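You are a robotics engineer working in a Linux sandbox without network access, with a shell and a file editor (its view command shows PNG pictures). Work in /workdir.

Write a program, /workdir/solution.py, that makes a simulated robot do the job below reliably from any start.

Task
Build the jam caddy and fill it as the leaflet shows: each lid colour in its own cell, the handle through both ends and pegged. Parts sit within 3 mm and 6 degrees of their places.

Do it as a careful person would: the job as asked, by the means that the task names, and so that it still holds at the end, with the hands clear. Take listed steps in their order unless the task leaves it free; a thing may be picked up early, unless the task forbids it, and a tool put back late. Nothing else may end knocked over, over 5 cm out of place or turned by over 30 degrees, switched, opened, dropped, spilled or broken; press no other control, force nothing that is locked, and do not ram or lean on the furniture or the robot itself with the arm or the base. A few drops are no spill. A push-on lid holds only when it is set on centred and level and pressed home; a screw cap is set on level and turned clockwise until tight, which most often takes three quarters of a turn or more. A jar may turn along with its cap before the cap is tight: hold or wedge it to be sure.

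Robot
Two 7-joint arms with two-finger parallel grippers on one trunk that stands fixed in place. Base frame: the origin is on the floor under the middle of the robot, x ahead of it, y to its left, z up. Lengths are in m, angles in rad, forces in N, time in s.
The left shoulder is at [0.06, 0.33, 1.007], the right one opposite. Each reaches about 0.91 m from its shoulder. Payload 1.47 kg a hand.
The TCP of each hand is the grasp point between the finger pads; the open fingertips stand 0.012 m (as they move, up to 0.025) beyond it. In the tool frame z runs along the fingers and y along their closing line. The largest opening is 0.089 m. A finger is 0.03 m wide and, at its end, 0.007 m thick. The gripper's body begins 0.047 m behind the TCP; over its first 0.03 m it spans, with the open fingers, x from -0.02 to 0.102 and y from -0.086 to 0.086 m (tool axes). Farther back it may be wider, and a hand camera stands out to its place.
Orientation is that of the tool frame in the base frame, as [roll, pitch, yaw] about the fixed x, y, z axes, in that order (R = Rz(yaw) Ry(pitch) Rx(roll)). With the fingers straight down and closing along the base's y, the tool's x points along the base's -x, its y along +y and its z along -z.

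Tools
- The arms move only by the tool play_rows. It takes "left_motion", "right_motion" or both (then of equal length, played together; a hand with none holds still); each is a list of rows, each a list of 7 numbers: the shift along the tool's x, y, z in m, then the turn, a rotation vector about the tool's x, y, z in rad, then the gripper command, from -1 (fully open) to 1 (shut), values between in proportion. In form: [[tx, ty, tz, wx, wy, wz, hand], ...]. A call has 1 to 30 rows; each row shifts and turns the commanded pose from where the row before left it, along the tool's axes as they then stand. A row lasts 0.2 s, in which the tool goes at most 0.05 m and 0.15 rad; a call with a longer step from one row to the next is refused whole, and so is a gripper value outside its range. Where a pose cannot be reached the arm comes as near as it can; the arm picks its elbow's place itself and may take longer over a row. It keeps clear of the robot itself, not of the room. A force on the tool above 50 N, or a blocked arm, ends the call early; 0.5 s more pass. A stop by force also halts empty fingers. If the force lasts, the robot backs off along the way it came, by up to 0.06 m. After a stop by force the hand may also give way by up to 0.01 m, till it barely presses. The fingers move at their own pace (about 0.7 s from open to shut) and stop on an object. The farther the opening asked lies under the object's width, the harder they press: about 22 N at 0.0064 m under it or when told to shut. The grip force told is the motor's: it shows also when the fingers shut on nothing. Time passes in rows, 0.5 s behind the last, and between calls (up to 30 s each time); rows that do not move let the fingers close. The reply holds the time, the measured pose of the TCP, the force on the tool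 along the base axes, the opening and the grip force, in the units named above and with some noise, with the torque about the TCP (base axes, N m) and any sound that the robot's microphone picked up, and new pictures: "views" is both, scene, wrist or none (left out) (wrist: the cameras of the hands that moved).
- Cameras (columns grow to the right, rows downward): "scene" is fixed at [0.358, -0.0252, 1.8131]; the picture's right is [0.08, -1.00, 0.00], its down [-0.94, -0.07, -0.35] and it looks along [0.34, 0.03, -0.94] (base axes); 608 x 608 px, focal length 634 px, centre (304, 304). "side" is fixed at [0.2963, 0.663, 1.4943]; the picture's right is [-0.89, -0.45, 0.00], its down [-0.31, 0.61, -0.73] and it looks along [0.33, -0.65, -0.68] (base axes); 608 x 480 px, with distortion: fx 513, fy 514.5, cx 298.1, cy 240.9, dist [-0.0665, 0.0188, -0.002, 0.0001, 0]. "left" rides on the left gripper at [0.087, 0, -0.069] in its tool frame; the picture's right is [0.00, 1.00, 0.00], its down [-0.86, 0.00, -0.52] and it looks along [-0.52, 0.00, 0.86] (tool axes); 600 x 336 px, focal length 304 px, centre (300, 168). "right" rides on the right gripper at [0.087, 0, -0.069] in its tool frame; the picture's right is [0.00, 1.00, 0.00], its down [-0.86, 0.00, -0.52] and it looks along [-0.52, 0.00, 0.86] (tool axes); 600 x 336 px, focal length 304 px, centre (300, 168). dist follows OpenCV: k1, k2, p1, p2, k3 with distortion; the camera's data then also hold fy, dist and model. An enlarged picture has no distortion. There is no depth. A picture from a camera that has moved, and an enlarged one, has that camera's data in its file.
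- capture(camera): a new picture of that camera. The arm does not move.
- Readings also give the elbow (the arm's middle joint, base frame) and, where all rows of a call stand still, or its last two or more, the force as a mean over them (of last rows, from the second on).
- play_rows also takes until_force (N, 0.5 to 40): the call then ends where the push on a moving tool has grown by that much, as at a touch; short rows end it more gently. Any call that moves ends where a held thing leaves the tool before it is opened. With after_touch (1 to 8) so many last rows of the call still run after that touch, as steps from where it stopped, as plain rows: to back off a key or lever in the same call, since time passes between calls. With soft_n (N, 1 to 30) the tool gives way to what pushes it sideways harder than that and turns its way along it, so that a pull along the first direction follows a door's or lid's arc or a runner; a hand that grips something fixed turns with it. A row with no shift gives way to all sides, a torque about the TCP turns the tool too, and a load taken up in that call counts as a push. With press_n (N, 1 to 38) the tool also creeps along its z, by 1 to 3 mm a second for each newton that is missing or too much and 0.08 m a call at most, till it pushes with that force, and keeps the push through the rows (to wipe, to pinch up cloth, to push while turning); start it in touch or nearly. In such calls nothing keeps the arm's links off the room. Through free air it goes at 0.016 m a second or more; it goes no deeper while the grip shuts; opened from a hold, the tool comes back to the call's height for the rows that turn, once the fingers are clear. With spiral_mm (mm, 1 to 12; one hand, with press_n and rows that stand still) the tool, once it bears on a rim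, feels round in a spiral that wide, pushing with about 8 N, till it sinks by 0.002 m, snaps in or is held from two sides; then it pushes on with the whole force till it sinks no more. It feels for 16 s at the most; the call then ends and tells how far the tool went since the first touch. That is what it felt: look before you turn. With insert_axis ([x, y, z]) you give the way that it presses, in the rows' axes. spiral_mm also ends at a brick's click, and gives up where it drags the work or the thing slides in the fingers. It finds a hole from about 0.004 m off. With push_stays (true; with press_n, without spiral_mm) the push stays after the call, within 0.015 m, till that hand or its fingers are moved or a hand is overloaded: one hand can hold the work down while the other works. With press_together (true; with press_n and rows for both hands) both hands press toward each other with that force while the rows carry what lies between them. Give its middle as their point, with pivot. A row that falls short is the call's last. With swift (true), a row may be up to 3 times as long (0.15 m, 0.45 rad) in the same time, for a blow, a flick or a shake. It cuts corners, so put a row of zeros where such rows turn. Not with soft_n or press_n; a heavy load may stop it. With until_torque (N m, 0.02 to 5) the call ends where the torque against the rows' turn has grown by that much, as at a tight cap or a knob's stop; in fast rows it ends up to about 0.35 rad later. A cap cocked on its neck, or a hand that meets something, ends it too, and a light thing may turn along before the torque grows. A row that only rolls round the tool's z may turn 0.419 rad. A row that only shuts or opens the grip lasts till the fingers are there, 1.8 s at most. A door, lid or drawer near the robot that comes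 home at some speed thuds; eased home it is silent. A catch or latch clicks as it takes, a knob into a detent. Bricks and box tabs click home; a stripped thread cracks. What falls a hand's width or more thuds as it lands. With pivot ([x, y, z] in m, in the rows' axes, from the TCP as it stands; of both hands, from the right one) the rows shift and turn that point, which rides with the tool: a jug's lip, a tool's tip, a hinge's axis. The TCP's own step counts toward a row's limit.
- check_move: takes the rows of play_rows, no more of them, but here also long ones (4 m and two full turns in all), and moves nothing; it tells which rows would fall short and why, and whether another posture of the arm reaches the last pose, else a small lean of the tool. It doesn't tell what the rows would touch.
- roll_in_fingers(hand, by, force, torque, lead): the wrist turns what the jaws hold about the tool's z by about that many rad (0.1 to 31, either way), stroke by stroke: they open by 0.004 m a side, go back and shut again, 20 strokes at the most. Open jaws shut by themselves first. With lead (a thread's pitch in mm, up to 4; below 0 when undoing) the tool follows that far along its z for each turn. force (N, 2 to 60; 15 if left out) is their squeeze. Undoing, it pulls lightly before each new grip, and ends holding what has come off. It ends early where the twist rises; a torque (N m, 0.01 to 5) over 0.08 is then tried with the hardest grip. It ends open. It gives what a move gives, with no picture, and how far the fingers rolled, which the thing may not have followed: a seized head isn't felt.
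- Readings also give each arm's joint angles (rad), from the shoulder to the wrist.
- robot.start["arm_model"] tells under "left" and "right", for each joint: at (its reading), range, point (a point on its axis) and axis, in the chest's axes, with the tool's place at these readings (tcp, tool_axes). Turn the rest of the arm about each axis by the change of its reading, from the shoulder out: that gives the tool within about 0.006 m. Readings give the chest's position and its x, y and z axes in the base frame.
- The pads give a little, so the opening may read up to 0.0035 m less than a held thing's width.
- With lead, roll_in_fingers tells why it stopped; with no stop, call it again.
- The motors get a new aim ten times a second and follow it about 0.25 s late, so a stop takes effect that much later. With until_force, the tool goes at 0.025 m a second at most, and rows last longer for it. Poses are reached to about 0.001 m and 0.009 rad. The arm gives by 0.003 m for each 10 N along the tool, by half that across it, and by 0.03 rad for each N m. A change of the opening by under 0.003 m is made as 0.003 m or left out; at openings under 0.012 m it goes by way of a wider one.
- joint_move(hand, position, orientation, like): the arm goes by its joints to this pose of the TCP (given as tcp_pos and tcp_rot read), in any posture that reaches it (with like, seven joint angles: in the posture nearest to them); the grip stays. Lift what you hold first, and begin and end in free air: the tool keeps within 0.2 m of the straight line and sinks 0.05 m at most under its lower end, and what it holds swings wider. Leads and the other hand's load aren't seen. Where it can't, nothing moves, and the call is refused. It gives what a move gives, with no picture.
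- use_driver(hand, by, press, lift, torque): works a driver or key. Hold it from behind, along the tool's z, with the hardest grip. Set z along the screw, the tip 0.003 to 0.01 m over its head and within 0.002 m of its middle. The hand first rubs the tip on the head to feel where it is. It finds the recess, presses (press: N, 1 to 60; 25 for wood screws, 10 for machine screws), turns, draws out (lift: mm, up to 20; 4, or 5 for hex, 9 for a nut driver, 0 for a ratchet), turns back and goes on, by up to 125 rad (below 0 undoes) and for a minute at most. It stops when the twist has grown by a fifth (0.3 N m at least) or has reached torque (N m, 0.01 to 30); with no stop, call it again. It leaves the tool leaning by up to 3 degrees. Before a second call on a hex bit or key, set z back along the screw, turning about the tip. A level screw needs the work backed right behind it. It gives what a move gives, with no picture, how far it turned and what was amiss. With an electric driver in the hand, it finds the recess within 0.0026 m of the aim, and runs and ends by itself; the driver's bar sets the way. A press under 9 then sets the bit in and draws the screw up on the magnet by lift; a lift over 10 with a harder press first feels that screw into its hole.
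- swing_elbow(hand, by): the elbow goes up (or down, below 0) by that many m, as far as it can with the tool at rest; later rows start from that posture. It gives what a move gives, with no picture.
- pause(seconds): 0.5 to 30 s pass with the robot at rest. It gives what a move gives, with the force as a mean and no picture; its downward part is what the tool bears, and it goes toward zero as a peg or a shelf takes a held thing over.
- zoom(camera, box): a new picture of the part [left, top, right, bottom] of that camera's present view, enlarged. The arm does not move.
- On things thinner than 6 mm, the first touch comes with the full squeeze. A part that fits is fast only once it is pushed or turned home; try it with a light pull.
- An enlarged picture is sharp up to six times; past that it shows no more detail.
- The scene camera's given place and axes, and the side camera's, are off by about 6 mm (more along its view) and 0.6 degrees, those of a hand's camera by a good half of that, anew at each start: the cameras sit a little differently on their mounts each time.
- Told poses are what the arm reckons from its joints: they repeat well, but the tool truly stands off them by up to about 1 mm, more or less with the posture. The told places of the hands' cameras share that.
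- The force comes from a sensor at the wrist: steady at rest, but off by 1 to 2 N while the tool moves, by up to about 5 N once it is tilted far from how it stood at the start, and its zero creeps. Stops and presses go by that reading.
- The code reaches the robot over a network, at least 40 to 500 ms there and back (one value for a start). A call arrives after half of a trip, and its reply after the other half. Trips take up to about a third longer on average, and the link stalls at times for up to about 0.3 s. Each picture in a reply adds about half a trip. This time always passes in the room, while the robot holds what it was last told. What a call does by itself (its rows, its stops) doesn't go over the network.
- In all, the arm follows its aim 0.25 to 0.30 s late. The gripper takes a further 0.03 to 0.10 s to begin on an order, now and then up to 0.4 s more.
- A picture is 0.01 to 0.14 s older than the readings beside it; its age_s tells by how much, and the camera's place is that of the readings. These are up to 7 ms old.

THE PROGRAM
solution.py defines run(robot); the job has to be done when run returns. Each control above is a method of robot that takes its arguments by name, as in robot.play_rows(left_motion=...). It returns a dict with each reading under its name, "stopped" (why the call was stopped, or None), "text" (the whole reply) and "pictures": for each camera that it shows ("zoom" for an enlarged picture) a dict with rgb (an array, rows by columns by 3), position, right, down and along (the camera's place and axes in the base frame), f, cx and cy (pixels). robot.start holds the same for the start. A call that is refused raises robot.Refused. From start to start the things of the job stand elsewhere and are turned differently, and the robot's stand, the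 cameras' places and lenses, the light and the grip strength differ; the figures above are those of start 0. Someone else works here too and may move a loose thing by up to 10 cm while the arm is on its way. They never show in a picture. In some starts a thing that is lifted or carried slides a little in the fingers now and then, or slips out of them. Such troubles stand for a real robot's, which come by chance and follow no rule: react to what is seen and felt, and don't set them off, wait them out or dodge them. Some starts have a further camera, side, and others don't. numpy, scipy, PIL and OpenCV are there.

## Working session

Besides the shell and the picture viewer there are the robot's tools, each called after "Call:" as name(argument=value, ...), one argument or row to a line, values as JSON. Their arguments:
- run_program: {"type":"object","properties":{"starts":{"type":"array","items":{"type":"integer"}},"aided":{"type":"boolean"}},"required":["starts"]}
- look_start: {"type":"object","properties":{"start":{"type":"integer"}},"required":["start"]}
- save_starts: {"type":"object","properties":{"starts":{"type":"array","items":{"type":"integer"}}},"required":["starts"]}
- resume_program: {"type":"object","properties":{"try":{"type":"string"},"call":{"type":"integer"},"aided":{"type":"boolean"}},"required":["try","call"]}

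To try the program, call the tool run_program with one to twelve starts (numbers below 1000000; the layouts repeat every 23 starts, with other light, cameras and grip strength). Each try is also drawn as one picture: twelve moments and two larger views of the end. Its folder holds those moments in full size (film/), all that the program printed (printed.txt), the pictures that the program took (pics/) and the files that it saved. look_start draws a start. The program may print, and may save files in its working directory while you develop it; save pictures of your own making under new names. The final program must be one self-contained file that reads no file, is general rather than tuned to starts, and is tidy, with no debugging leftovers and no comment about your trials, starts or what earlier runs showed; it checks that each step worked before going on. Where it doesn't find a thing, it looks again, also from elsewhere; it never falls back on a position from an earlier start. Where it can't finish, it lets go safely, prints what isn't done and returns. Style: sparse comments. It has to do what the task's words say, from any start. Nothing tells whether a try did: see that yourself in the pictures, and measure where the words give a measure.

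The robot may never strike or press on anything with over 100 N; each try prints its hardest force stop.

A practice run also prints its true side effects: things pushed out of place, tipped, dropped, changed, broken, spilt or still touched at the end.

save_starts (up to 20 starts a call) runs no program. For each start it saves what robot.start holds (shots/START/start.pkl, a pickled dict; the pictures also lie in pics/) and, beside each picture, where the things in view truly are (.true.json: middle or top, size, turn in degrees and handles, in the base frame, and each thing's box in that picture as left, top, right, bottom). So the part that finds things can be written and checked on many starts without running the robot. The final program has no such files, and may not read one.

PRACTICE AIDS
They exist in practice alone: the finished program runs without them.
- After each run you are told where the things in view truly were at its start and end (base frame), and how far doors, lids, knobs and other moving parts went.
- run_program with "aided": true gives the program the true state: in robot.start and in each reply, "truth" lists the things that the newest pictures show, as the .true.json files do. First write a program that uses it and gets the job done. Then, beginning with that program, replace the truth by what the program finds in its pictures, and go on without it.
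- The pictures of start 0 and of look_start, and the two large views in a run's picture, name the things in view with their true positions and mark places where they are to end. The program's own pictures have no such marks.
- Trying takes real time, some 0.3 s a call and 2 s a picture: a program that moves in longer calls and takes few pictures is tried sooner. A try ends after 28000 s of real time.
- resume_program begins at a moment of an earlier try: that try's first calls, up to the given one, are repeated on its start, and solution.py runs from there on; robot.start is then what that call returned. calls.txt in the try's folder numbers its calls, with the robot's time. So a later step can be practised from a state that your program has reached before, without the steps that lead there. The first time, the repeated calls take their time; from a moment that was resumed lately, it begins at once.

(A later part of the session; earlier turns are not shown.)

```bash
cd /workdir && ls -la . src dev runs
```

```text
.:
total 92
drwxr-xr-x  8 agent agent  4096 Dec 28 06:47 .
drwxr-xr-x 22 root  root   4096 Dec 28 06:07 ..
-rwxr-xr-x  1 agent agent   144 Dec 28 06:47 build.sh
drwxr-xr-x  3 agent agent  4096 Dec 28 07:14 dev
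drwxr-xr-x  2 agent agent  4096 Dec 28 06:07 pics
drwxr-xr-x 17 agent agent  4096 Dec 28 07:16 runs
drwxr-xr-x 42 agent agent  4096 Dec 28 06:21 shots
-rw-r--r--  1 agent agent 48742 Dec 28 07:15 solution.py
drwxr-xr-x  2 agent agent  4096 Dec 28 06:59 src
drwxr-xr-x  3 agent agent  4096 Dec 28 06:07 start0

dev:
total 1860
drwxr-xr-x 3 agent agent   4096 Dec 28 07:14 .
drwxr-xr-x 8 agent agent   4096 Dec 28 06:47 ..
drwxr-xr-x 2 agent agent   4096 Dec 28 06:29 __pycache__
-rw-r--r-- 1 agent agent    802 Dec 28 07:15 ctl.py
-rw-r--r-- 1 agent agent 607418 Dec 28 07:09 fit001.pkl
-rw-r--r-- 1 agent agent 582570 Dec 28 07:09 fit002.pkl
-rw-r--r-- 1 agent agent 580495 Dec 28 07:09 fit003.pkl
-rw-r--r-- 1 agent agent   2842 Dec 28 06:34 fitframe.py
-rw-r--r-- 1 agent agent   5655 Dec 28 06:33 geo.py
-rw-r--r-- 1 agent agent   1448 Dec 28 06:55 ik.py
-rw-r--r-- 1 agent agent    932 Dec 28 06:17 kin.py
-rw-r--r-- 1 agent agent   2964 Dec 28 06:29 lib.py
-rw-r--r-- 1 agent agent    546 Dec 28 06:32 mos.py
-rw-r--r-- 1 agent agent    889 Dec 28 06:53 park.py
-rw-r--r-- 1 agent agent    891 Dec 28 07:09 show.py
-rw-r--r-- 1 agent agent  47940 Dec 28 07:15 sol.py
-rw-r--r-- 1 agent agent   1719 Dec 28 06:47 t1.py
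-rw-r--r-- 1 agent agent   1254 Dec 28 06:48 t2.py
-rw-r--r-- 1 agent agent   1610 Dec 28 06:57 t3.py
-rw-r--r-- 1 agent agent   1498 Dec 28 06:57 t4.py
-rw-r--r-- 1 agent agent    427 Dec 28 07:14 t5.py
-rw-r--r-- 1 agent agent   2129 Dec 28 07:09 tools.py

runs:
total 68
drwxr-xr-x 17 agent agent 4096 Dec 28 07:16 .
drwxr-xr-x  8 agent agent 4096 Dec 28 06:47 ..
drwxr-xr-x  4 agent agent 4096 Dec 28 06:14 002_start0
drwxr-xr-x  4 agent agent 4096 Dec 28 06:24 004_start0
drwxr-xr-x  4 agent agent 4096 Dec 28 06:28 005_start0
drwxr-xr-x  4 agent agent 4096 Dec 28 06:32 006_start0
drwxr-xr-x  4 agent agent 4096 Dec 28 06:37 007_start0
drwxr-xr-x  4 agent agent 4096 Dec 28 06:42 008_start0
drwxr-xr-x  4 agent agent 4096 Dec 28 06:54 009_start1
drwxr-xr-x  4 agent agent 4096 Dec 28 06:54 009_start12
drwxr-xr-x  4 agent agent 4096 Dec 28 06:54 009_start17
drwxr-xr-x  4 agent agent 4096 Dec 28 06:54 009_start5
drwxr-xr-x  4 agent agent 4096 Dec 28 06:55 009_start8
drwxr-xr-x  4 agent agent 4096 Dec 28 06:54 009_start9
drwxr-xr-x  4 agent agent 4096 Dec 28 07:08 010_start0
drwxr-xr-x  4 agent agent 4096 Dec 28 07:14 011_start0
drwxr-xr-x  4 agent agent 4096 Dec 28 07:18 012_start0

src:
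total 68
drwxr-xr-x 2 agent agent  4096 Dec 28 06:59 .
drwxr-xr-x 8 agent agent  4096 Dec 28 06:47 ..
-rw-r--r-- 1 agent agent  9904 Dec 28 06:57 1_geometry.py
-rw-r--r-- 1 agent agent 15041 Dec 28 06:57 2_vision.py
-rw-r--r-- 1 agent agent  5916 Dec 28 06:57 3_arm.py
-rw-r--r-- 1 agent agent  2131 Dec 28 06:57 4_world.py
-rw-r--r-- 1 agent agent 14948 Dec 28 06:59 5_job.py
-rw-r--r-- 1 agent agent  3634 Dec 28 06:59 9_dev.py
```

```bash
cd /workdir && cat src/1_geometry.py src/2_vision.py
```

```text
"""Build the jam caddy and fill it as its leaflet shows. Lengths in mm, angles in degrees."""
import itertools
from functools import cached_property, lru_cache

import cv2
import numpy as np
from scipy.spatial import ConvexHull
from scipy.spatial.transform import Rotation

# ---------------------------------------------------------------- poses (4 x 4)

norm = np.linalg.norm
inv = np.linalg.inv


def twist(v):
    """Pose from a shift and a rotation vector."""
    T = np.eye(4)
    T[:3, :3] = Rotation.from_rotvec(v[3:6], degrees=True).as_matrix()
    T[:3, 3] = v[:3]
    return T


def untwist(T):
    return np.r_[T[:3, 3], Rotation.from_matrix(T[:3, :3]).as_rotvec(degrees=True)]


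def shift(x=0.0, y=0.0, z=0.0):
    T = np.eye(4)
    T[:3, 3] = x, y, z
    return T


def turn(x=0.0, y=0.0, z=0.0):
    return twist([0, 0, 0, x, y, z])


def apply(T, points):
    return np.asarray(points, float) @ T[:3, :3].T + T[:3, 3]


def heading(T):
    """Turn of a thing's long (y) axis about the vertical."""
    return np.degrees(np.arctan2(-T[0, 1], T[1, 1]))


def tilt(T):
    return np.degrees(np.arccos(np.clip(T[2, 2], -1, 1)))


def wrap(angle, period=360.0):
    return (angle + period / 2) % period - period / 2


def blend(A, B, t):
    d = untwist(inv(A) @ B)
    return A @ twist(d * t)


# ---------------------------------------------------------------- shapes

def box(x0, x1, y0, y1, z0, z1):
    return np.array(list(itertools.product((x0, x1), (y0, y1), (z0, z1))), float)


def prism(outline, y0, y1):
    return np.array([(x, y, z) for x, z in outline for y in (y0, y1)], float)


def lathe(*profile, sides=32):
    a = np.arange(sides) * 2 * np.pi / sides
    return np.vstack([np.c_[r * np.cos(a), r * np.sin(a), np.full(sides, z)] for r, z in profile])


class Shape:
    """A union of convex solids, with sample points along its edges."""

    def __init__(self, solids, step=2.0, rings=()):
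        hulls = [ConvexHull(s) for s in solids]
        self.solids = [s[h.vertices] for s, h in zip(solids, hulls)]
        self.planes = [np.unique(h.equations.round(5), axis=0) for h in hulls]
        self.balls = [(s.mean(0), norm(s - s.mean(0), axis=1).max()) for s in self.solids]
        self.corners = np.vstack(self.solids)
        self.middle = (self.corners.min(0) + self.corners.max(0)) / 2
        self.radius = norm(self.corners - self.middle, axis=1).max()
        rows = []
        for h in hulls:
            for i, j in ((i, j) for i, near in enumerate(h.neighbors) for j in near if j > i):
                n1, n2 = h.equations[i, :3], h.equations[j, :3]
                if n1 @ n2 < 0.9999:
                    a, b = h.points[np.intersect1d(h.simplices[i], h.simplices[j])]
                    length = norm(b - a)
                    count = max(1, int(length / step))
                    for t in (np.arange(count) + 0.5) / count:
                        rows.append([*(a + t * (b - a)), *((b - a) / length), *n1, *n2,
                                     n1 @ n2 < 0.6, min(1.0, length / step)])
        rows = np.array(rows)
        P, N1, N2 = rows[:, :3], rows[:, 6:9], rows[:, 9:12]
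        self.skin = np.vstack([P, self.corners])
        buried = (self.distance(P + 0.4 * N1 - 0.1 * N2) < 0) | (self.distance(P + 0.4 * N2 - 0.1 * N1) < 0)
        rows = [rows[~buried]]
        for centre, radius, up in rings:
            c, s = np.cos(np.arange(20) * np.pi / 10), np.sin(np.arange(20) * np.pi / 10)
            rows.append(np.c_[centre + radius * np.c_[c, s, 0 * c], -s, c, 0 * c,
                              np.tile([0, 0, up, 0, 0, up, 1, 1.5], (20, 1))])
        rows = np.vstack(rows)
        self.points, self.tangents, self.n1, self.n2 = (rows[:, k:k + 3] for k in (0, 3, 6, 9))
        self.sharp, self.weight = rows[:, 12] > 0, rows[:, 13]

    def distance(self, points):
        """A lower bound of each point's distance; below 0 inside."""
        return np.min([(points @ p[:, :3].T + p[:, 3]).max(1) for p in self.planes], axis=0)

    def hides(self, points, eye, margin):
        hidden = np.zeros(len(points), bool)
        rays = eye - points
        length2 = (rays ** 2).sum(1)
        for planes, (centre, radius) in zip(self.planes, self.balls):
            if (planes[:, :3] @ eye + planes[:, 3]).max() < 8:
                continue
            t = np.clip(((centre - points) * rays).sum(1) / length2, 0, 1)
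            k = np.flatnonzero((norm(points + t[:, None] * rays - centre, axis=1) < radius + 4) & ~hidden)
            if len(k):
                a = points[k] @ planes[:, :3].T + planes[:, 3] - margin
                b = rays[k] @ planes[:, :3].T
                t = -a / np.where(np.abs(b) < 1e-9, 1e-9, b)
                hidden[k] = np.where(b < 0, t, 0).max(1).clip(0) < np.where(b >= 0, t, 1).min(1).clip(None, 1)
        return hidden


def gap(shape_a, pose_a, shape_b, pose_b):
    """Clearance between two placed shapes, up to 30."""
    best = 30.0
    for a, b, T in ((shape_a, shape_b, inv(pose_b) @ pose_a), (shape_b, shape_a, inv(pose_a) @ pose_b)):
        if norm(apply(T, a.middle) - b.middle) > a.radius + b.radius + best:
            break
        P = apply(T, a.skin)
        P = P[((P > b.corners.min(0) - best) & (P < b.corners.max(0) + best)).all(1)]
        if len(P):
            best = min(best, b.distance(P).min())
    return best


# The caddy's axes: x across it (away from the robot), y along it, z up from its underside.
BOARD_Z = 731.0
FLOOR, WALL, PEAK = 8.0, 46.0, 127.8
GABLE_IN, GABLE_OUT = 85.4, 93.3
SLAT_X, NOTCH_Y, CELL_X, CELL_Y = 59.15, 27.85, 30.8, 55.65
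HOLE_Z, PEG_Y = 108.7, 102.0
PLANK_H, JAR_H, PEG_SHAFT, PEG_H = 34.0, 58.0, 22.0, 40.0
BOTH = (1, -1)


def frame_solids():
    solids = [box(-70.4, 70.4, -GABLE_OUT, GABLE_OUT, 0, FLOOR)]
    for s in BOTH:
        inner, outer, rib = s * GABLE_IN, s * GABLE_OUT, s * 80.5
        solids += [box(-70.2, 70.2, inner, outer, FLOOR, WALL),
                   prism([(-52.3, WALL), (52.3, WALL), (22, 99.9), (-22, 99.9)], inner, outer),
                   prism([(-22, 117.5), (22, 117.5), (15, PEAK), (-15, PEAK)], inner, outer)]
        for t in BOTH:
            solids += [box(t * 63.3, t * 70.2, rib, inner, FLOOR, WALL),
                       box(t * 6.5, t * 55.0, rib, inner, FLOOR, WALL),
                       box(t * 8.6, t * 22, inner, outer, 99.9, 117.5)]
    return solids


def rails(inner, half_length):
    return Shape([box(s * inner, s * (inner + 6.8), -half_length, half_length, 0, 12) for s in BOTH])


SHAPES = {
    "board": Shape([box(-260, 260, -470, 470, -9, 0)], step=40),
    "frame": Shape(frame_solids()),
    "slat": Shape([box(-3.4, 3.4, -84.7, 84.7, 0, PLANK_H)]),
    "long divider": Shape([box(-5.9, 5.9, -84.7, 84.7, 0, 16.7), box(-5.9, 5.9, -24.2, 24.2, 16.7, PLANK_H)]
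                          + [box(-5.9, 5.9, s * 31.5, s * 84.7, 16.7, PLANK_H) for s in BOTH]),
    "short divider": Shape([box(-2.9, 2.9, -54.5, 54.5, 17.3, PLANK_H)]
                           + [box(-2.9, 2.9, s * 6.6, s * 54.5, 0, 17.3) for s in BOTH]),
    "jar": Shape([lathe((21, 0), (23, 2), (23, 43), (21, 45)), lathe((22.5, 45), (22.5, 56.5), (21, JAR_H))]),
    "handle": Shape([np.vstack([box(-8, 8, -116.7, 116.7, 2.1, 13.9), box(-5.9, 5.9, -116.7, 116.7, 0, 16),
                                box(-5.7, 5.7, -119, 119, 3.5, 12.5), box(-4.5, 4.5, -119, 119, 2.3, 13.7)])],
                    rings=[((0, s * PEG_Y, z), 3.3, up) for s in BOTH for z, up in ((16, 1), (0, -1))]),
    "peg": Shape([lathe((2, 0), (3, 2), (3, PEG_SHAFT), sides=16),
                  lathe((7, PEG_SHAFT), (7, PEG_H - 1.5), (5.5, PEG_H), sides=24)], step=1.0),
}
HOLDERS = {
    "slat": rails(4.4, 50), "long divider": rails(6.9, 50), "short divider": rails(3.9, 40),
    "handle": Shape([box(-15, 15, s * 66, s * 77, -10, 0) for s in BOTH]),
    "peg": Shape([lathe((10.5, -1), (10.5, PEG_SHAFT))]),
}

# ---------------------------------------------------------------- the hand

OPEN = 89.0
POINT_DOWN = turn(y=180)
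HAND_CAMERA = shift(87, 0, -69) @ turn(y=-31.21) @ turn(z=90)


def tip_reach(opening):
    """How far the fingertips stand beyond the TCP."""
    return np.sqrt(58 ** 2 - (opening / 2 - 7) ** 2) - 33.1


@lru_cache(maxsize=None)
def hand_shape(opening):
    y, z = opening / 2, tip_reach(opening)
    corner_y, corner_z = np.interp(opening, (0, 46, OPEN), (55, 73, 87)), np.interp(opening, (0, OPEN), (-36, -62))
    solids = [np.vstack([box(-21, 21, -48, 48, -47, -48), box(-29, 29, -50, 50, -90, -91),
                         box(-38, 38, -44, 44, -145, -146)]),
              lathe((46, -146), (50, -290), sides=8),
              box(-56, -28, -17, 17, -120, -79),
              prism([(95, -63), (111, -86), (88, -98), (74, -75)], -14, 14),
              prism([(33, -126), (33, -112), (80, -82), (87, -92)], -6, 6)]
    for s in BOTH:
        knuckle = box(-1, 1, s * (y + 3), s * (y + 18), z - 52, z - 37)
        solids += [box(-15.5, 15.5, s * y, s * (y + 6.5), z - 38, z),
                   box(-8.5, 8.5, s * (y + 5), s * (y + 12.5), z - 40, z - 7),
                   np.vstack([knuckle * (13, 1, 1), box(-13, 13, s * 12, s * 28, -60, -55)]),
                   np.vstack([knuckle * (8, 1, 1),
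                              box(-8, 8, s * (corner_y - 10), s * corner_y, corner_z - 8, corner_z + 3),
                              box(-8, 8, s * 44, s * 50, corner_z - 25, corner_z - 20)])]
    return Shape(solids, step=4.0)


def hand_at(opening):
    return hand_shape(int(round(np.clip(opening, 0, OPEN))))


class Thing:
    """pose is given in the parent's axes: the base (None), a hand's name, or another thing."""

    def __init__(self, kind, pose, colour=None, shape=None, parent=None):
        self.kind, self.pose, self.colour, self.parent = kind, pose, colour, parent
        self.shape = shape or SHAPES[kind]
        self.name = f"{colour} jar" if kind == "jar" else kind


# ---------------------------------------------------------------- pictures

# Hue range and saturation range, after balancing on the cream board.
COLOURS = {
    "red": (-14, 13, 0.45, 1), "orange": (15, 40, 0.55, 1), "yellow": (46, 68, 0.42, 1),
    "green": (80, 130, 0.35, 1), "blue": (205, 245, 0.42, 1), "purple": (262, 315, 0.3, 1),
    "wood": (8, 42, 0.24, 1), "pine": (22, 56, 0.13, 0.68), "paint": (85, 175, 0.14, 1),
    "cream": (-180, 180, 0, 0.16),
}
LIDS = ("red", "orange", "yellow", "green", "blue", "purple")
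OPPONENT = np.array([[0.33, 0.33, 0.33], [1.2, -1.2, 0], [0.7, 0.7, -1.4]], np.float32).T


class View:
    """One picture, with where its camera and both hands stood."""

    def __init__(self, camera, picture, mount, hands, cream=(1.0, 0.89, 0.7)):
        self.camera, self.mount, self.hands = camera, mount, hands
        self.rgb = np.asarray(picture["rgb"])[..., :3]
        self.told = shift(*np.asarray(picture["position"]) * 1000)
        axes = np.array([picture["right"], picture["down"], picture["along"]]).T
        self.told[:3, :3] = Rotation.from_matrix(axes).as_matrix()
        self.f, self.centre = picture["f"], np.array([picture["cx"], picture["cy"]]) - 0.5
        self.size = np.array(self.rgb.shape[1::-1])
        self.nudge = np.eye(4)
        self.small = cv2.resize(self.rgb, None, fx=0.125, fy=0.125, interpolation=cv2.INTER_AREA) + 2.0
        self.grid = np.dstack(np.meshgrid(*(np.linspace(0, 1, n) for n in self.small.shape[1::-1])))
        x, y, _ = np.moveaxis(self.ground(self.grid * self.size, BOARD_Z), 2, 0)
        red, _, blue = np.moveaxis(self.small, 2, 0)
        self.pale = ((x > 500) & (x < 850) & (np.abs(y) < 520) & (self.small.min(2) > 50) & (red < 252)
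                     & (blue > 0.5 * red) & (blue < 0.97 * red))
        self.cream = np.median((self.small / red[..., None])[self.pale], 0) if self.pale.mean() > 0.2 else cream
        self.gain = (np.mean(self.cream) / np.array(self.cream)).astype(np.float32)
        self.image = cv2.GaussianBlur(self.rgb.astype(np.float32), (0, 0), 0.7) * self.gain

    @cached_property
    def tones(self):
        """The picture relative to the colour that the board has at each place in it."""
        u, v = 2 * self.grid.reshape(-1, 2).T - 1
        A, logs = np.c_[u * 0 + 1, u, v, u * u, u * v, v * v], np.log(self.small * self.gain).reshape(-1, 3)
        level = np.percentile(logs, 75)
        weight = use = 1.0 * (self.pale.ravel() & (np.ptp(logs, axis=1) < 0.2))
        for spread in (0.15, 0.1, 0.06):
            field = level + A @ np.linalg.solve(A.T @ (A * weight[:, None]) + np.diag([0.3, 1, 1, 2, 2, 2]),
                                                A.T @ ((logs - level) * weight[:, None]))
            weight = use / (1 + (np.abs(logs - field).max(1) / spread) ** 2) ** 2
        field = np.exp(field).reshape(self.small.shape).astype(np.float32)
        return (self.image + 2) / cv2.resize(field, self.rgb.shape[1::-1])

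    @property
    def pose(self):
        return self.told @ self.mount.pose @ self.nudge

    def project(self, points):
        c = apply(inv(self.pose), points)
        depth = c[..., 2]
        return c[..., :2] / np.maximum(depth, 1.0)[..., None] * self.f + self.centre, depth

    def ground(self, uv, z):
        """Where the rays through these pixels meet the level z."""
        T = self.pose
        uv = (np.asarray(uv, float) - self.centre) / self.f
        rays = np.concatenate([uv, np.ones_like(uv[..., :1])], axis=-1) @ T[:3, :3].T
        return T[:3, 3] + rays * ((z - T[2, 3]) / np.minimum(rays[..., 2:], -1e-3))

    def inside(self, uv, border=2):
        return ((uv >= border) & (uv <= self.size - 1 - border)).all(-1)

    def place(self, thing):
        if thing.parent is None:
            return thing.pose
        if isinstance(thing.parent, str):
            return self.hands[thing.parent][0] @ thing.pose
        return self.place(thing.parent) @ thing.pose

    def colour(self, name):
        """How much each pixel is of that colour, from 0 to 1."""
        h0, h1, s0, s1 = COLOURS[name]
        hue, sat, value = cv2.split(cv2.cvtColor(self.tones, cv2.COLOR_RGB2HSV))
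        off = np.abs(wrap(hue - (h0 + h1) / 2)) - (h1 - h0) / 2
        if name == "pine":
            sat = sat + 0.15 * np.log(value)
        return (np.clip(1 - off / 6, 0, 1) * np.clip(0.5 + (sat - s0) / (0.8 * s0 + 1e-6), 0, 1)
                * np.clip(1 - (sat - s1) / 0.1, 0, 1) * np.clip(value / 0.05 - 1, 0, 1)).astype(np.float32)

    def outlines(self, shape, T):
        """Each solid's outline in pixels."""
        out = []
        for solid in shape.solids:
            uv, depth = self.project(apply(T, solid))
            if depth.min() > 12:
                out.append(cv2.convexHull(uv.clip(-20000, 20000).astype(np.float32))[:, 0])
        return out

    def cover(self, placed, grow=0):
        mask = np.zeros(self.rgb.shape[:2], np.uint8)
        for shape, T in placed:
            for outline in self.outlines(shape, T):
                cv2.fillConvexPoly(mask, (outline * 8).round().astype(np.int32), 1, shift=3)
        return cv2.dilate(mask, np.ones((2 * grow + 1,) * 2, np.uint8)) > 0

    def hand_shapes(self):
        return [(hand_at(opening), T) for T, opening in self.hands.values()]

    def edges(self, thing, others):
        """The thing's edge samples that show in this picture: indices, points, pixels, normals, pixels per mm."""
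        shape, T, camera = thing.shape, self.place(thing), self.pose
        eye = apply(inv(T), camera[:3, 3])
        rays = eye - shape.points
        rays /= norm(rays, axis=1)[:, None]
        a, b = (rays * shape.n1).sum(1), (rays * shape.n2).sum(1)
        outline = a * b < 0
        k = np.flatnonzero((outline | (shape.sharp & (a > 0.1) & (b > 0.1)))
                           & (np.abs((rays * shape.tangents).sum(1)) < 0.96))
        X = apply(T, shape.points[k])
        uv, depth = self.project(X)
        keep = self.inside(uv, 5) & (depth > 30) & (X[:, 2] > BOARD_Z + 2.5)
        keep[keep] = ~shape.hides(shape.points[k[keep]], eye, -0.2)
        blockers = [(o.shape, self.place(o), -0.2 if o.parent is thing else 0.6) for o in others if o is not thing]
        for other, placed, margin in blockers + [(s, p, 1.2) for s, p in self.hand_shapes()]:
            back = inv(placed)
            keep[keep] = ~other.hides(apply(back, X[keep]), apply(back, camera[:3, 3]), margin)
        k, X, uv, depth = k[keep], X[keep], uv[keep], depth[keep]
        along = self.project(X + 0.1 * shape.tangents[k] @ T[:3, :3].T)[0] - uv
        normals = np.c_[-along[:, 1], along[:, 0]] / norm(along, axis=1)[:, None]
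        return k, X, uv, normals, self.f / depth, np.where(outline[k], 1.0, 0.5) * shape.weight[k]

    def nearest_edge(self, uv, normals, reach):
        """Offset along each normal to the best colour step within reach (pixels), and its contrast."""
        span = np.ceil(reach.max())
        d = np.arange(-span - 1.5, span + 2, 0.5)
        tangents = np.c_[normals[:, 1], -normals[:, 0]]
        profile = 0
        for side in (-1.5, 0, 1.5):
            q = (uv[:, None] + normals[:, None] * d[:, None] + side * tangents[:, None]).astype(np.float32)
            profile = profile + cv2.remap(self.image, q[..., 0], q[..., 1], cv2.INTER_CUBIC,
                                          borderMode=cv2.BORDER_REPLICATE) / 3
        step = norm((profile[:, 2:] - profile[:, :-2]) @ OPPONENT, axis=2)
        contrast = step[:, 1:-1] / (profile[:, 2:-2].mean(2) + 25)
        peak = (step[:, 1:-1] >= step[:, 2:]) & (step[:, 1:-1] > step[:, :-2])
        d = d[2:-2]
        score = peak * np.minimum(contrast, 0.2 + 0.2 * contrast) * np.exp(-(d / reach[:, None]) ** 2)
        k, i = score.argmax(1), np.arange(len(uv))
        a, b, c = step[i, k], step[i, k + 1], step[i, k + 2]
        found = (score[i, k] > 0) & (np.abs(d[k]) < 1.5 * reach)
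        return (d[k] + 0.25 * (a - c) / np.minimum(a - 2 * b + c, -1e-6)) * found, contrast[i, k] * found


class Mount:
    """How a camera truly sits, against where it is told to be."""

    def __init__(self):
        self.pose = np.eye(4)


FINE = (2.5, 2, 1.5, 1.2, 0.9, 0.7, 0.6)
COARSE = (6, 5, 4, 3) + FINE


def fit(views, used, world, free, reaches=FINE):
    """Move the free things, mounts and views until the edges of the used things match the pictures.

    free maps each of them to the spread of its six degrees of freedom, in its own axes.
    Returns, for each used thing, the share of its edge samples that match and their number.
    """
    slot = {key: slice(6 * i, 6 * i + 6) for i, key in enumerate(free)}
    field = {key: "nudge" if isinstance(key, View) else "pose" for key in free}
    first = {key: getattr(key, field[key]).copy() for key in free}
    stiffness = np.concatenate([1 / np.maximum(np.array(s, float), 1e-4) ** 2 for s in free.values()] or [[]])
    tally = {}

    def slopes(T, X, direction):
        local, pull = apply(inv(T), X), direction @ T[:3, :3]
        return np.c_[pull, np.radians(np.cross(local, pull))]

    for reach in reaches:
        rows = []
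        for view, thing in itertools.product(views, used):
            k, X, uv, normals, scale, weight = view.edges(thing, world)
            if len(k) < 4:
                continue
            window = np.maximum(reach * scale, 1.5)
            offset, contrast = view.nearest_edge(uv, normals, window)
            camera = view.pose
            across = np.c_[normals, -((uv - view.centre) / view.f * normals).sum(1)] @ camera[:3, :3].T
            J = np.zeros((len(k), len(stiffness)))
            link = thing
            while isinstance(link, Thing):
                if link in slot:
                    J[:, slot[link]] = slopes(view.place(link), X, across)
                link = link.parent
            for key in (view, view.mount):
                if key in slot:
                    J[:, slot[key]] = -slopes(camera, X, across)
            noise = 2.5 ** 2 * (0.2 ** 2 + (0.25 / scale) ** 2)
            rows.append((J, offset / scale, weight * np.clip(contrast / 0.12, 0, 1) ** 2 / noise,
                         0.45 * window / scale, contrast, weight, np.full(len(k), used.index(thing)),
                         np.maximum(0.6, 0.8 / scale)))
        if not rows:
            return {thing: (0.0, 0) for thing in used}
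        J, miss, trust, width, contrast, weight, owner, allowed = (np.concatenate(c) for c in zip(*rows))
        delta = np.zeros(len(stiffness))
        if free:
            drift = np.concatenate([untwist(inv(first[key]) @ getattr(key, field[key])) for key in free])
            for _ in range(6):
                w = trust / (1 + ((miss - J @ delta) / width) ** 2) ** 2
                delta = np.linalg.solve(J.T @ (J * w[:, None]) + np.diag(stiffness),
                                        J.T @ (w * miss) - stiffness * drift)
            for key in free:
                setattr(key, field[key], getattr(key, field[key]) @ twist(delta[slot[key]]))
        good = (np.abs(miss - J @ delta) < allowed) & (contrast > 0.05)
        for i, thing in enumerate(used):
            total = weight[owner == i].sum()
            tally[thing] = (weight[good & (owner == i)].sum() / max(total, 1e-6), int((owner == i).sum()))
    return tally


def spot(view, shape, like, known, guess, reach, turns=(0,), cell=1.5):
    """Slide and turn the shape's outline over a colour map, near the guess. Returns the best pose and its score.

    like is the map; known marks the pixels that count.
    """
    middle = apply(guess, shape.middle)
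    level = middle[2]
    candidates = []
    for angle in turns:
        T = shift(*middle) @ turn(z=angle) @ shift(*-middle) @ guess
        candidates.append((T, [(view.ground(o, level)[:, :2] - middle[:2]) / cell for o in view.outlines(shape, T)]))
    if not all(outlines for _, outlines in candidates):
        return guess, 0.0
    band = max(2, int(round(max(min(5.0, shape.radius / 5), shape.radius / 25) / cell)))
    half = int(min(np.abs(np.vstack([o for _, outlines in candidates for o in outlines])).max(), 400)) + band + 2
    slide = int(np.ceil(reach / cell))
    axis = np.arange(-half - slide, half + slide + 1) * cell
    X, Y = np.meshgrid(middle[0] + axis, middle[1] + axis)
    uv, depth = view.project(np.dstack([X, Y, np.full(X.shape, level)]))
    uv = uv.astype(np.float32)
    counts = cv2.remap(known.astype(np.float32), uv[..., 0], uv[..., 1], cv2.INTER_LINEAR) * (depth > 1)
    like = cv2.remap(like, uv[..., 0], uv[..., 1], cv2.INTER_LINEAR) * counts
    best = guess, 0.0
    for T, outlines in candidates:
        body = np.zeros((2 * half + 1,) * 2, np.uint8)
        for outline in outlines:
            cv2.fillConvexPoly(body, ((outline + half) * 16).round().astype(np.int32), 1, shift=4)
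        ring = cv2.dilate(body, cv2.getStructuringElement(cv2.MORPH_ELLIPSE, (2 * band + 1,) * 2)) - body
        score = 0
        for mask, sign in ((body, 1), (ring, -1)):
            hit, seen = (cv2.matchTemplate(m, mask.astype(np.float32), cv2.TM_CCORR) for m in (like, counts))
            score = score + sign * hit / (0.85 * seen + 0.15 * mask.sum())
        row, column = np.unravel_index(score.argmax(), score.shape)
        if score[row, column] > best[1]:
            best = shift((column - slide) * cell, (row - slide) * cell) @ T, float(score[row, column])
    return best


def blobs(like, least):
    """Centre, area and pixels of each patch of a colour map."""
    count, labels, stats, centres = cv2.connectedComponentsWithStats((like > 0.5).astype(np.uint8))
    order = [i for i in np.argsort(-stats[:, 4]) if i and stats[i, 4] >= least]
    return [(centres[i], stats[i, 4], np.argwhere(labels == i)[:, ::-1]) for i in order[:12]]


def read_plan(view, axes):
    """The lid colours of the leaflet's view from above: {(row, column): colour}, rows from near, columns from right."""
    discs = {c: [(p, a) for p, a, _ in blobs(view.colour(c), 12)] for c in LIDS if c != "orange"}
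    cells = list(itertools.product(range(2), range(3)))
    for anchor, area in discs["blue"]:
        size = np.sqrt(area)
        picks = {}
        for colour, found in discs.items():
            near = [(a, tuple(p)) for p, a in found if norm(p - anchor) < 5.5 * size and 0.35 < a / area < 3]
            if near:
                picks[colour] = max(near)[1]
        if len(picks) < len(discs):
            continue
        P = apply(inv(axes), view.ground(list(picks.values()), BOARD_Z + 30))[:, :2]
        for layout in itertools.permutations(cells, len(picks)):
            A = np.c_[np.array(layout), np.ones(len(layout))]
            (row, column, _), *_ = solution = np.linalg.lstsq(A, P, rcond=None)
            if (row[0] > 1.5 * abs(row[1]) and column[1] > 1.5 * abs(column[0])
                    and np.abs(A @ solution[0] - P).max() < 0.15 * column[1]):
                plan = dict(zip(layout, picks))
                return {cell: plan.get(cell, "orange") for cell in cells}
    return None
```

```bash
cd /workdir && cat src/3_arm.py src/4_world.py
```

```text
# ---------------------------------------------------------------- the robot

ARM_LENGTH, WRIST_BACK, WRIST_SIDE = 649.0, 247.0, 76.0


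class Trouble(Exception):
    """A step that could not be finished."""


def tool(yaw, lean=0.0):
    """Fingers down. At yaw 90 the camera is on the right, at 180 on the far side; leaning raises it."""
    return turn(z=yaw) @ POINT_DOWN @ turn(y=lean)


def raised(T, height):
    return shift(z=height) @ T


def steps_between(A, B, stride):
    """Poses from A to B; the hand turns by way of yaw 180, where the wrist has room."""
    a, b = heading(A) % 360, heading(B) % 360
    RA, RB = turn(z=-a) @ shift(*-A[:3, 3]) @ A, turn(z=-b) @ shift(*-B[:3, 3]) @ B
    angle = abs(b - a) + norm(untwist(inv(RA) @ RB)[3:])
    count = max(1, int(np.ceil(max(norm(B[:3, 3] - A[:3, 3]) / stride, angle / 7.5))))
    return [shift(*(A[:3, 3] + t * (B[:3, 3] - A[:3, 3]))) @ turn(z=a + t * (b - a)) @ blend(RA, RB, t)
            for t in np.arange(1, count + 1) / count]


class Hand:
    def __init__(self, rig, side, start):
        self.rig, self.side, self.sign = rig, side, 1 if side == "left" else -1
        self.shoulder = (np.array(start["chest position"]) + start["arm_model"][side]["point"][1]) * 1000
        self.command, self.load = -1.0, None
        self.read(start)
        self.aim = self.pose

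    def read(self, reply):
        if f"{self.side}_tcp_pos" in reply:
            self.pose = shift(*np.array(reply[f"{self.side}_tcp_pos"]) * 1000)
            self.pose[:3, :3] = Rotation.from_euler("xyz", reply[f"{self.side}_tcp_rot"]).as_matrix()
            self.opening = reply[f"{self.side}_width"] * 1000
            self.force = np.array(reply[f"{self.side}_ft_force"])
            self.joints = np.array(reply[f"{self.side}_joint angles"])
            self.elbow = np.array(reply[f"{self.side}_elbow"]) * 1000

    def spare_reach(self, T):
        wrist = apply(T, (0, 0, -WRIST_BACK)) - self.shoulder
        along = wrist @ T[:3, 2]
        return ARM_LENGTH - np.hypot(along, np.sqrt(wrist @ wrist - along ** 2) - WRIST_SIDE)

    def bearing(self, T):
        x, y, _ = apply(T, (0, 0, -WRIST_BACK)) - self.shoulder
        return np.degrees(np.arctan2(y, x))

    def wrist_turn(self, T):
        return heading(T) % 360 - 180 - self.bearing(T)

    def within_reach(self, T):
        while self.spare_reach(T) < 15:
            back = self.shoulder[:2] - T[:2, 3]
            T = shift(*(5 * back / norm(back))) @ T
        return T

    def move(self, *poses, stride=40.0, guard=None):
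        """Go through the poses, stopping at a push of guard newtons. Tells whether the hand got there."""
        path = [self.aim]
        for T in poses:
            path += steps_between(path[-1], T, stride)
        rows = []
        for A, B in zip(path, path[1:]):
            step = untwist(inv(A) @ B)
            rows.append([*map(float, step[:3] / 1000), *map(float, np.radians(step[3:])), self.command])
        options = {"until_force": guard} if guard else {}
        stopped = None
        for i in range(0, len(rows), 30):
            stopped = self.rig.call("play_rows", **{f"{self.side}_motion": rows[i:i + 30]}, **options)["stopped"]
            if stopped:
                break
        miss = untwist(inv(path[-1]) @ self.pose)
        arrived = not stopped and norm(miss[:3]) < 3 and norm(miss[3:]) < 1.5
        self.aim = blend(path[-1], self.pose, 0.5) if arrived else self.pose
        return arrived

    def grip(self, opening):
        self.command = float(np.clip(1 - 2 * opening / OPEN, -1, 1))
        self.rig.call("play_rows", **{f"{self.side}_motion": [[0, 0, 0, 0, 0, 0, self.command]]})

    def repose(self, T):
        """Go to T by the joints, ending with the elbow on top."""
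        turns = np.radians([-self.bearing(T), self.wrist_turn(T)]) * self.sign
        try:
            self.rig.call("joint_move", hand=self.side, position=(T[:3, 3] / 1000).tolist(),
                          orientation=Rotation.from_matrix(T[:3, :3]).as_euler("xyz").tolist(),
                          like=[float(turns[0]), 0.0, 0.0, 1.8, 0.0, 1.3, float(turns[1])])
        except self.rig.robot.Refused:
            return False
        self.aim = self.pose
        return norm(self.pose[:3, 3] - T[:3, 3]) < 10


class Rig:
    def __init__(self, robot):
        self.robot = robot
        self.hands = {side: Hand(self, side, robot.start) for side in ("left", "right")}
        self.mounts = {camera: Mount() for camera in ("scene", "left", "right")}
        self.lenses = {camera: View(camera, robot.start["pictures"][camera], mount, {})
                       for camera, mount in self.mounts.items()}

    def call(self, name, **arguments):
        reply = getattr(self.robot, name)(**arguments)
        for hand in self.hands.values():
            hand.read(reply)
        return reply

    def look(self, camera, points=None, most=4.0):
        """A new picture, enlarged onto the points if any are given."""
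        lens = self.lenses[camera]
        size = lens.size
        if points is not None:
            if camera in self.hands:
                lens.told = self.hands[camera].pose @ HAND_CAMERA
            uv = lens.project(points)[0].clip(0, lens.size)
            low, high = uv.min(0), uv.max(0)
            size = lens.size * np.clip(((high - low + 16) / lens.size).max(), 1 / most, 1)
        if size[0] < 0.9 * lens.size[0]:
            corner = ((low + high - size) / 2).clip(0, lens.size - size)
            reply = self.call("zoom", camera=camera, box=[int(round(v)) for v in (*corner, *(corner + size))])
            picture = reply["pictures"]["zoom"]
        else:
            picture = self.call("capture", camera=camera)["pictures"][camera]
        view = View(camera, picture, lens.mount, {s: (h.pose, h.opening) for s, h in self.hands.items()}, lens.cream)
        lens.cream = view.cream
        return view


# ---------------------------------------------------------------- what stands where

PARTS = ([("frame", "wood"), ("handle", "wood")] + [("jar", colour) for colour in LIDS]
         + 2 * [("slat", "paint")] + [("long divider", "pine")] + 2 * [("short divider", "pine")]
         + 2 * [("peg", "red")])
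MARKS = {"jar": Shape(SHAPES["jar"].solids[1:]), "peg": Shape(SHAPES["peg"].solids[1:])}
RESTING = {"handle": 10.0, "peg": 1.0}
FOUND = 0.4


def match(view, thing, world, guesses, reach, turns, cell=1.5):
    """The pose near any of the guesses at which the thing's colour shows best, and its score."""
    taken = [(o.shape, view.place(o)) for o in world if o is not thing and o.kind not in ("board", "holder")]
    known = ~(view.cover(taken, 2) | view.cover(view.hand_shapes(), 5))
    for board in (o for o in world if o.kind == "board" and o is not thing):
        where = apply(inv(board.pose), view.ground(view.grid * view.size, BOARD_Z))
        near_part = (where[..., 0] > -252) & (where[..., 0] < 62) & (np.abs(where[..., 1]) < 455)
        known &= cv2.resize(near_part.astype(np.float32), view.rgb.shape[1::-1]) > 0.5
    like, shape = view.colour(thing.colour), MARKS.get(thing.kind, thing.shape)
    turns = (0,) if thing.kind in MARKS else turns
    return max((spot(view, shape, like, known, guess, reach, turns, cell) for guess in guesses),
               key=lambda found: found[1], default=(thing.pose, 0.0))


def search(views, thing, world, board):
    """Look for the thing all over the near part of the board. Returns its pose and score."""
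    best = thing.pose, 0.0
    tiles = [board.pose @ shift(x, y, RESTING.get(thing.kind, 0)) for x in (-190, -50) for y in range(-420, 421, 140)]
    for turns in ((0,), range(-90, 90, 10)):
        for view in views:
            guesses = [T for T in tiles if view.inside(view.project(T[:3, 3])[0], -20)]
            pose, _ = match(view, thing, world, guesses, 80, turns, 2.0)
            best = max(best, match(view, thing, world, [pose], 12, np.arange(-6, 7, 1.5)), key=lambda b: b[1])
        if best[1] > 1.3 * FOUND:
            break
    return best
```

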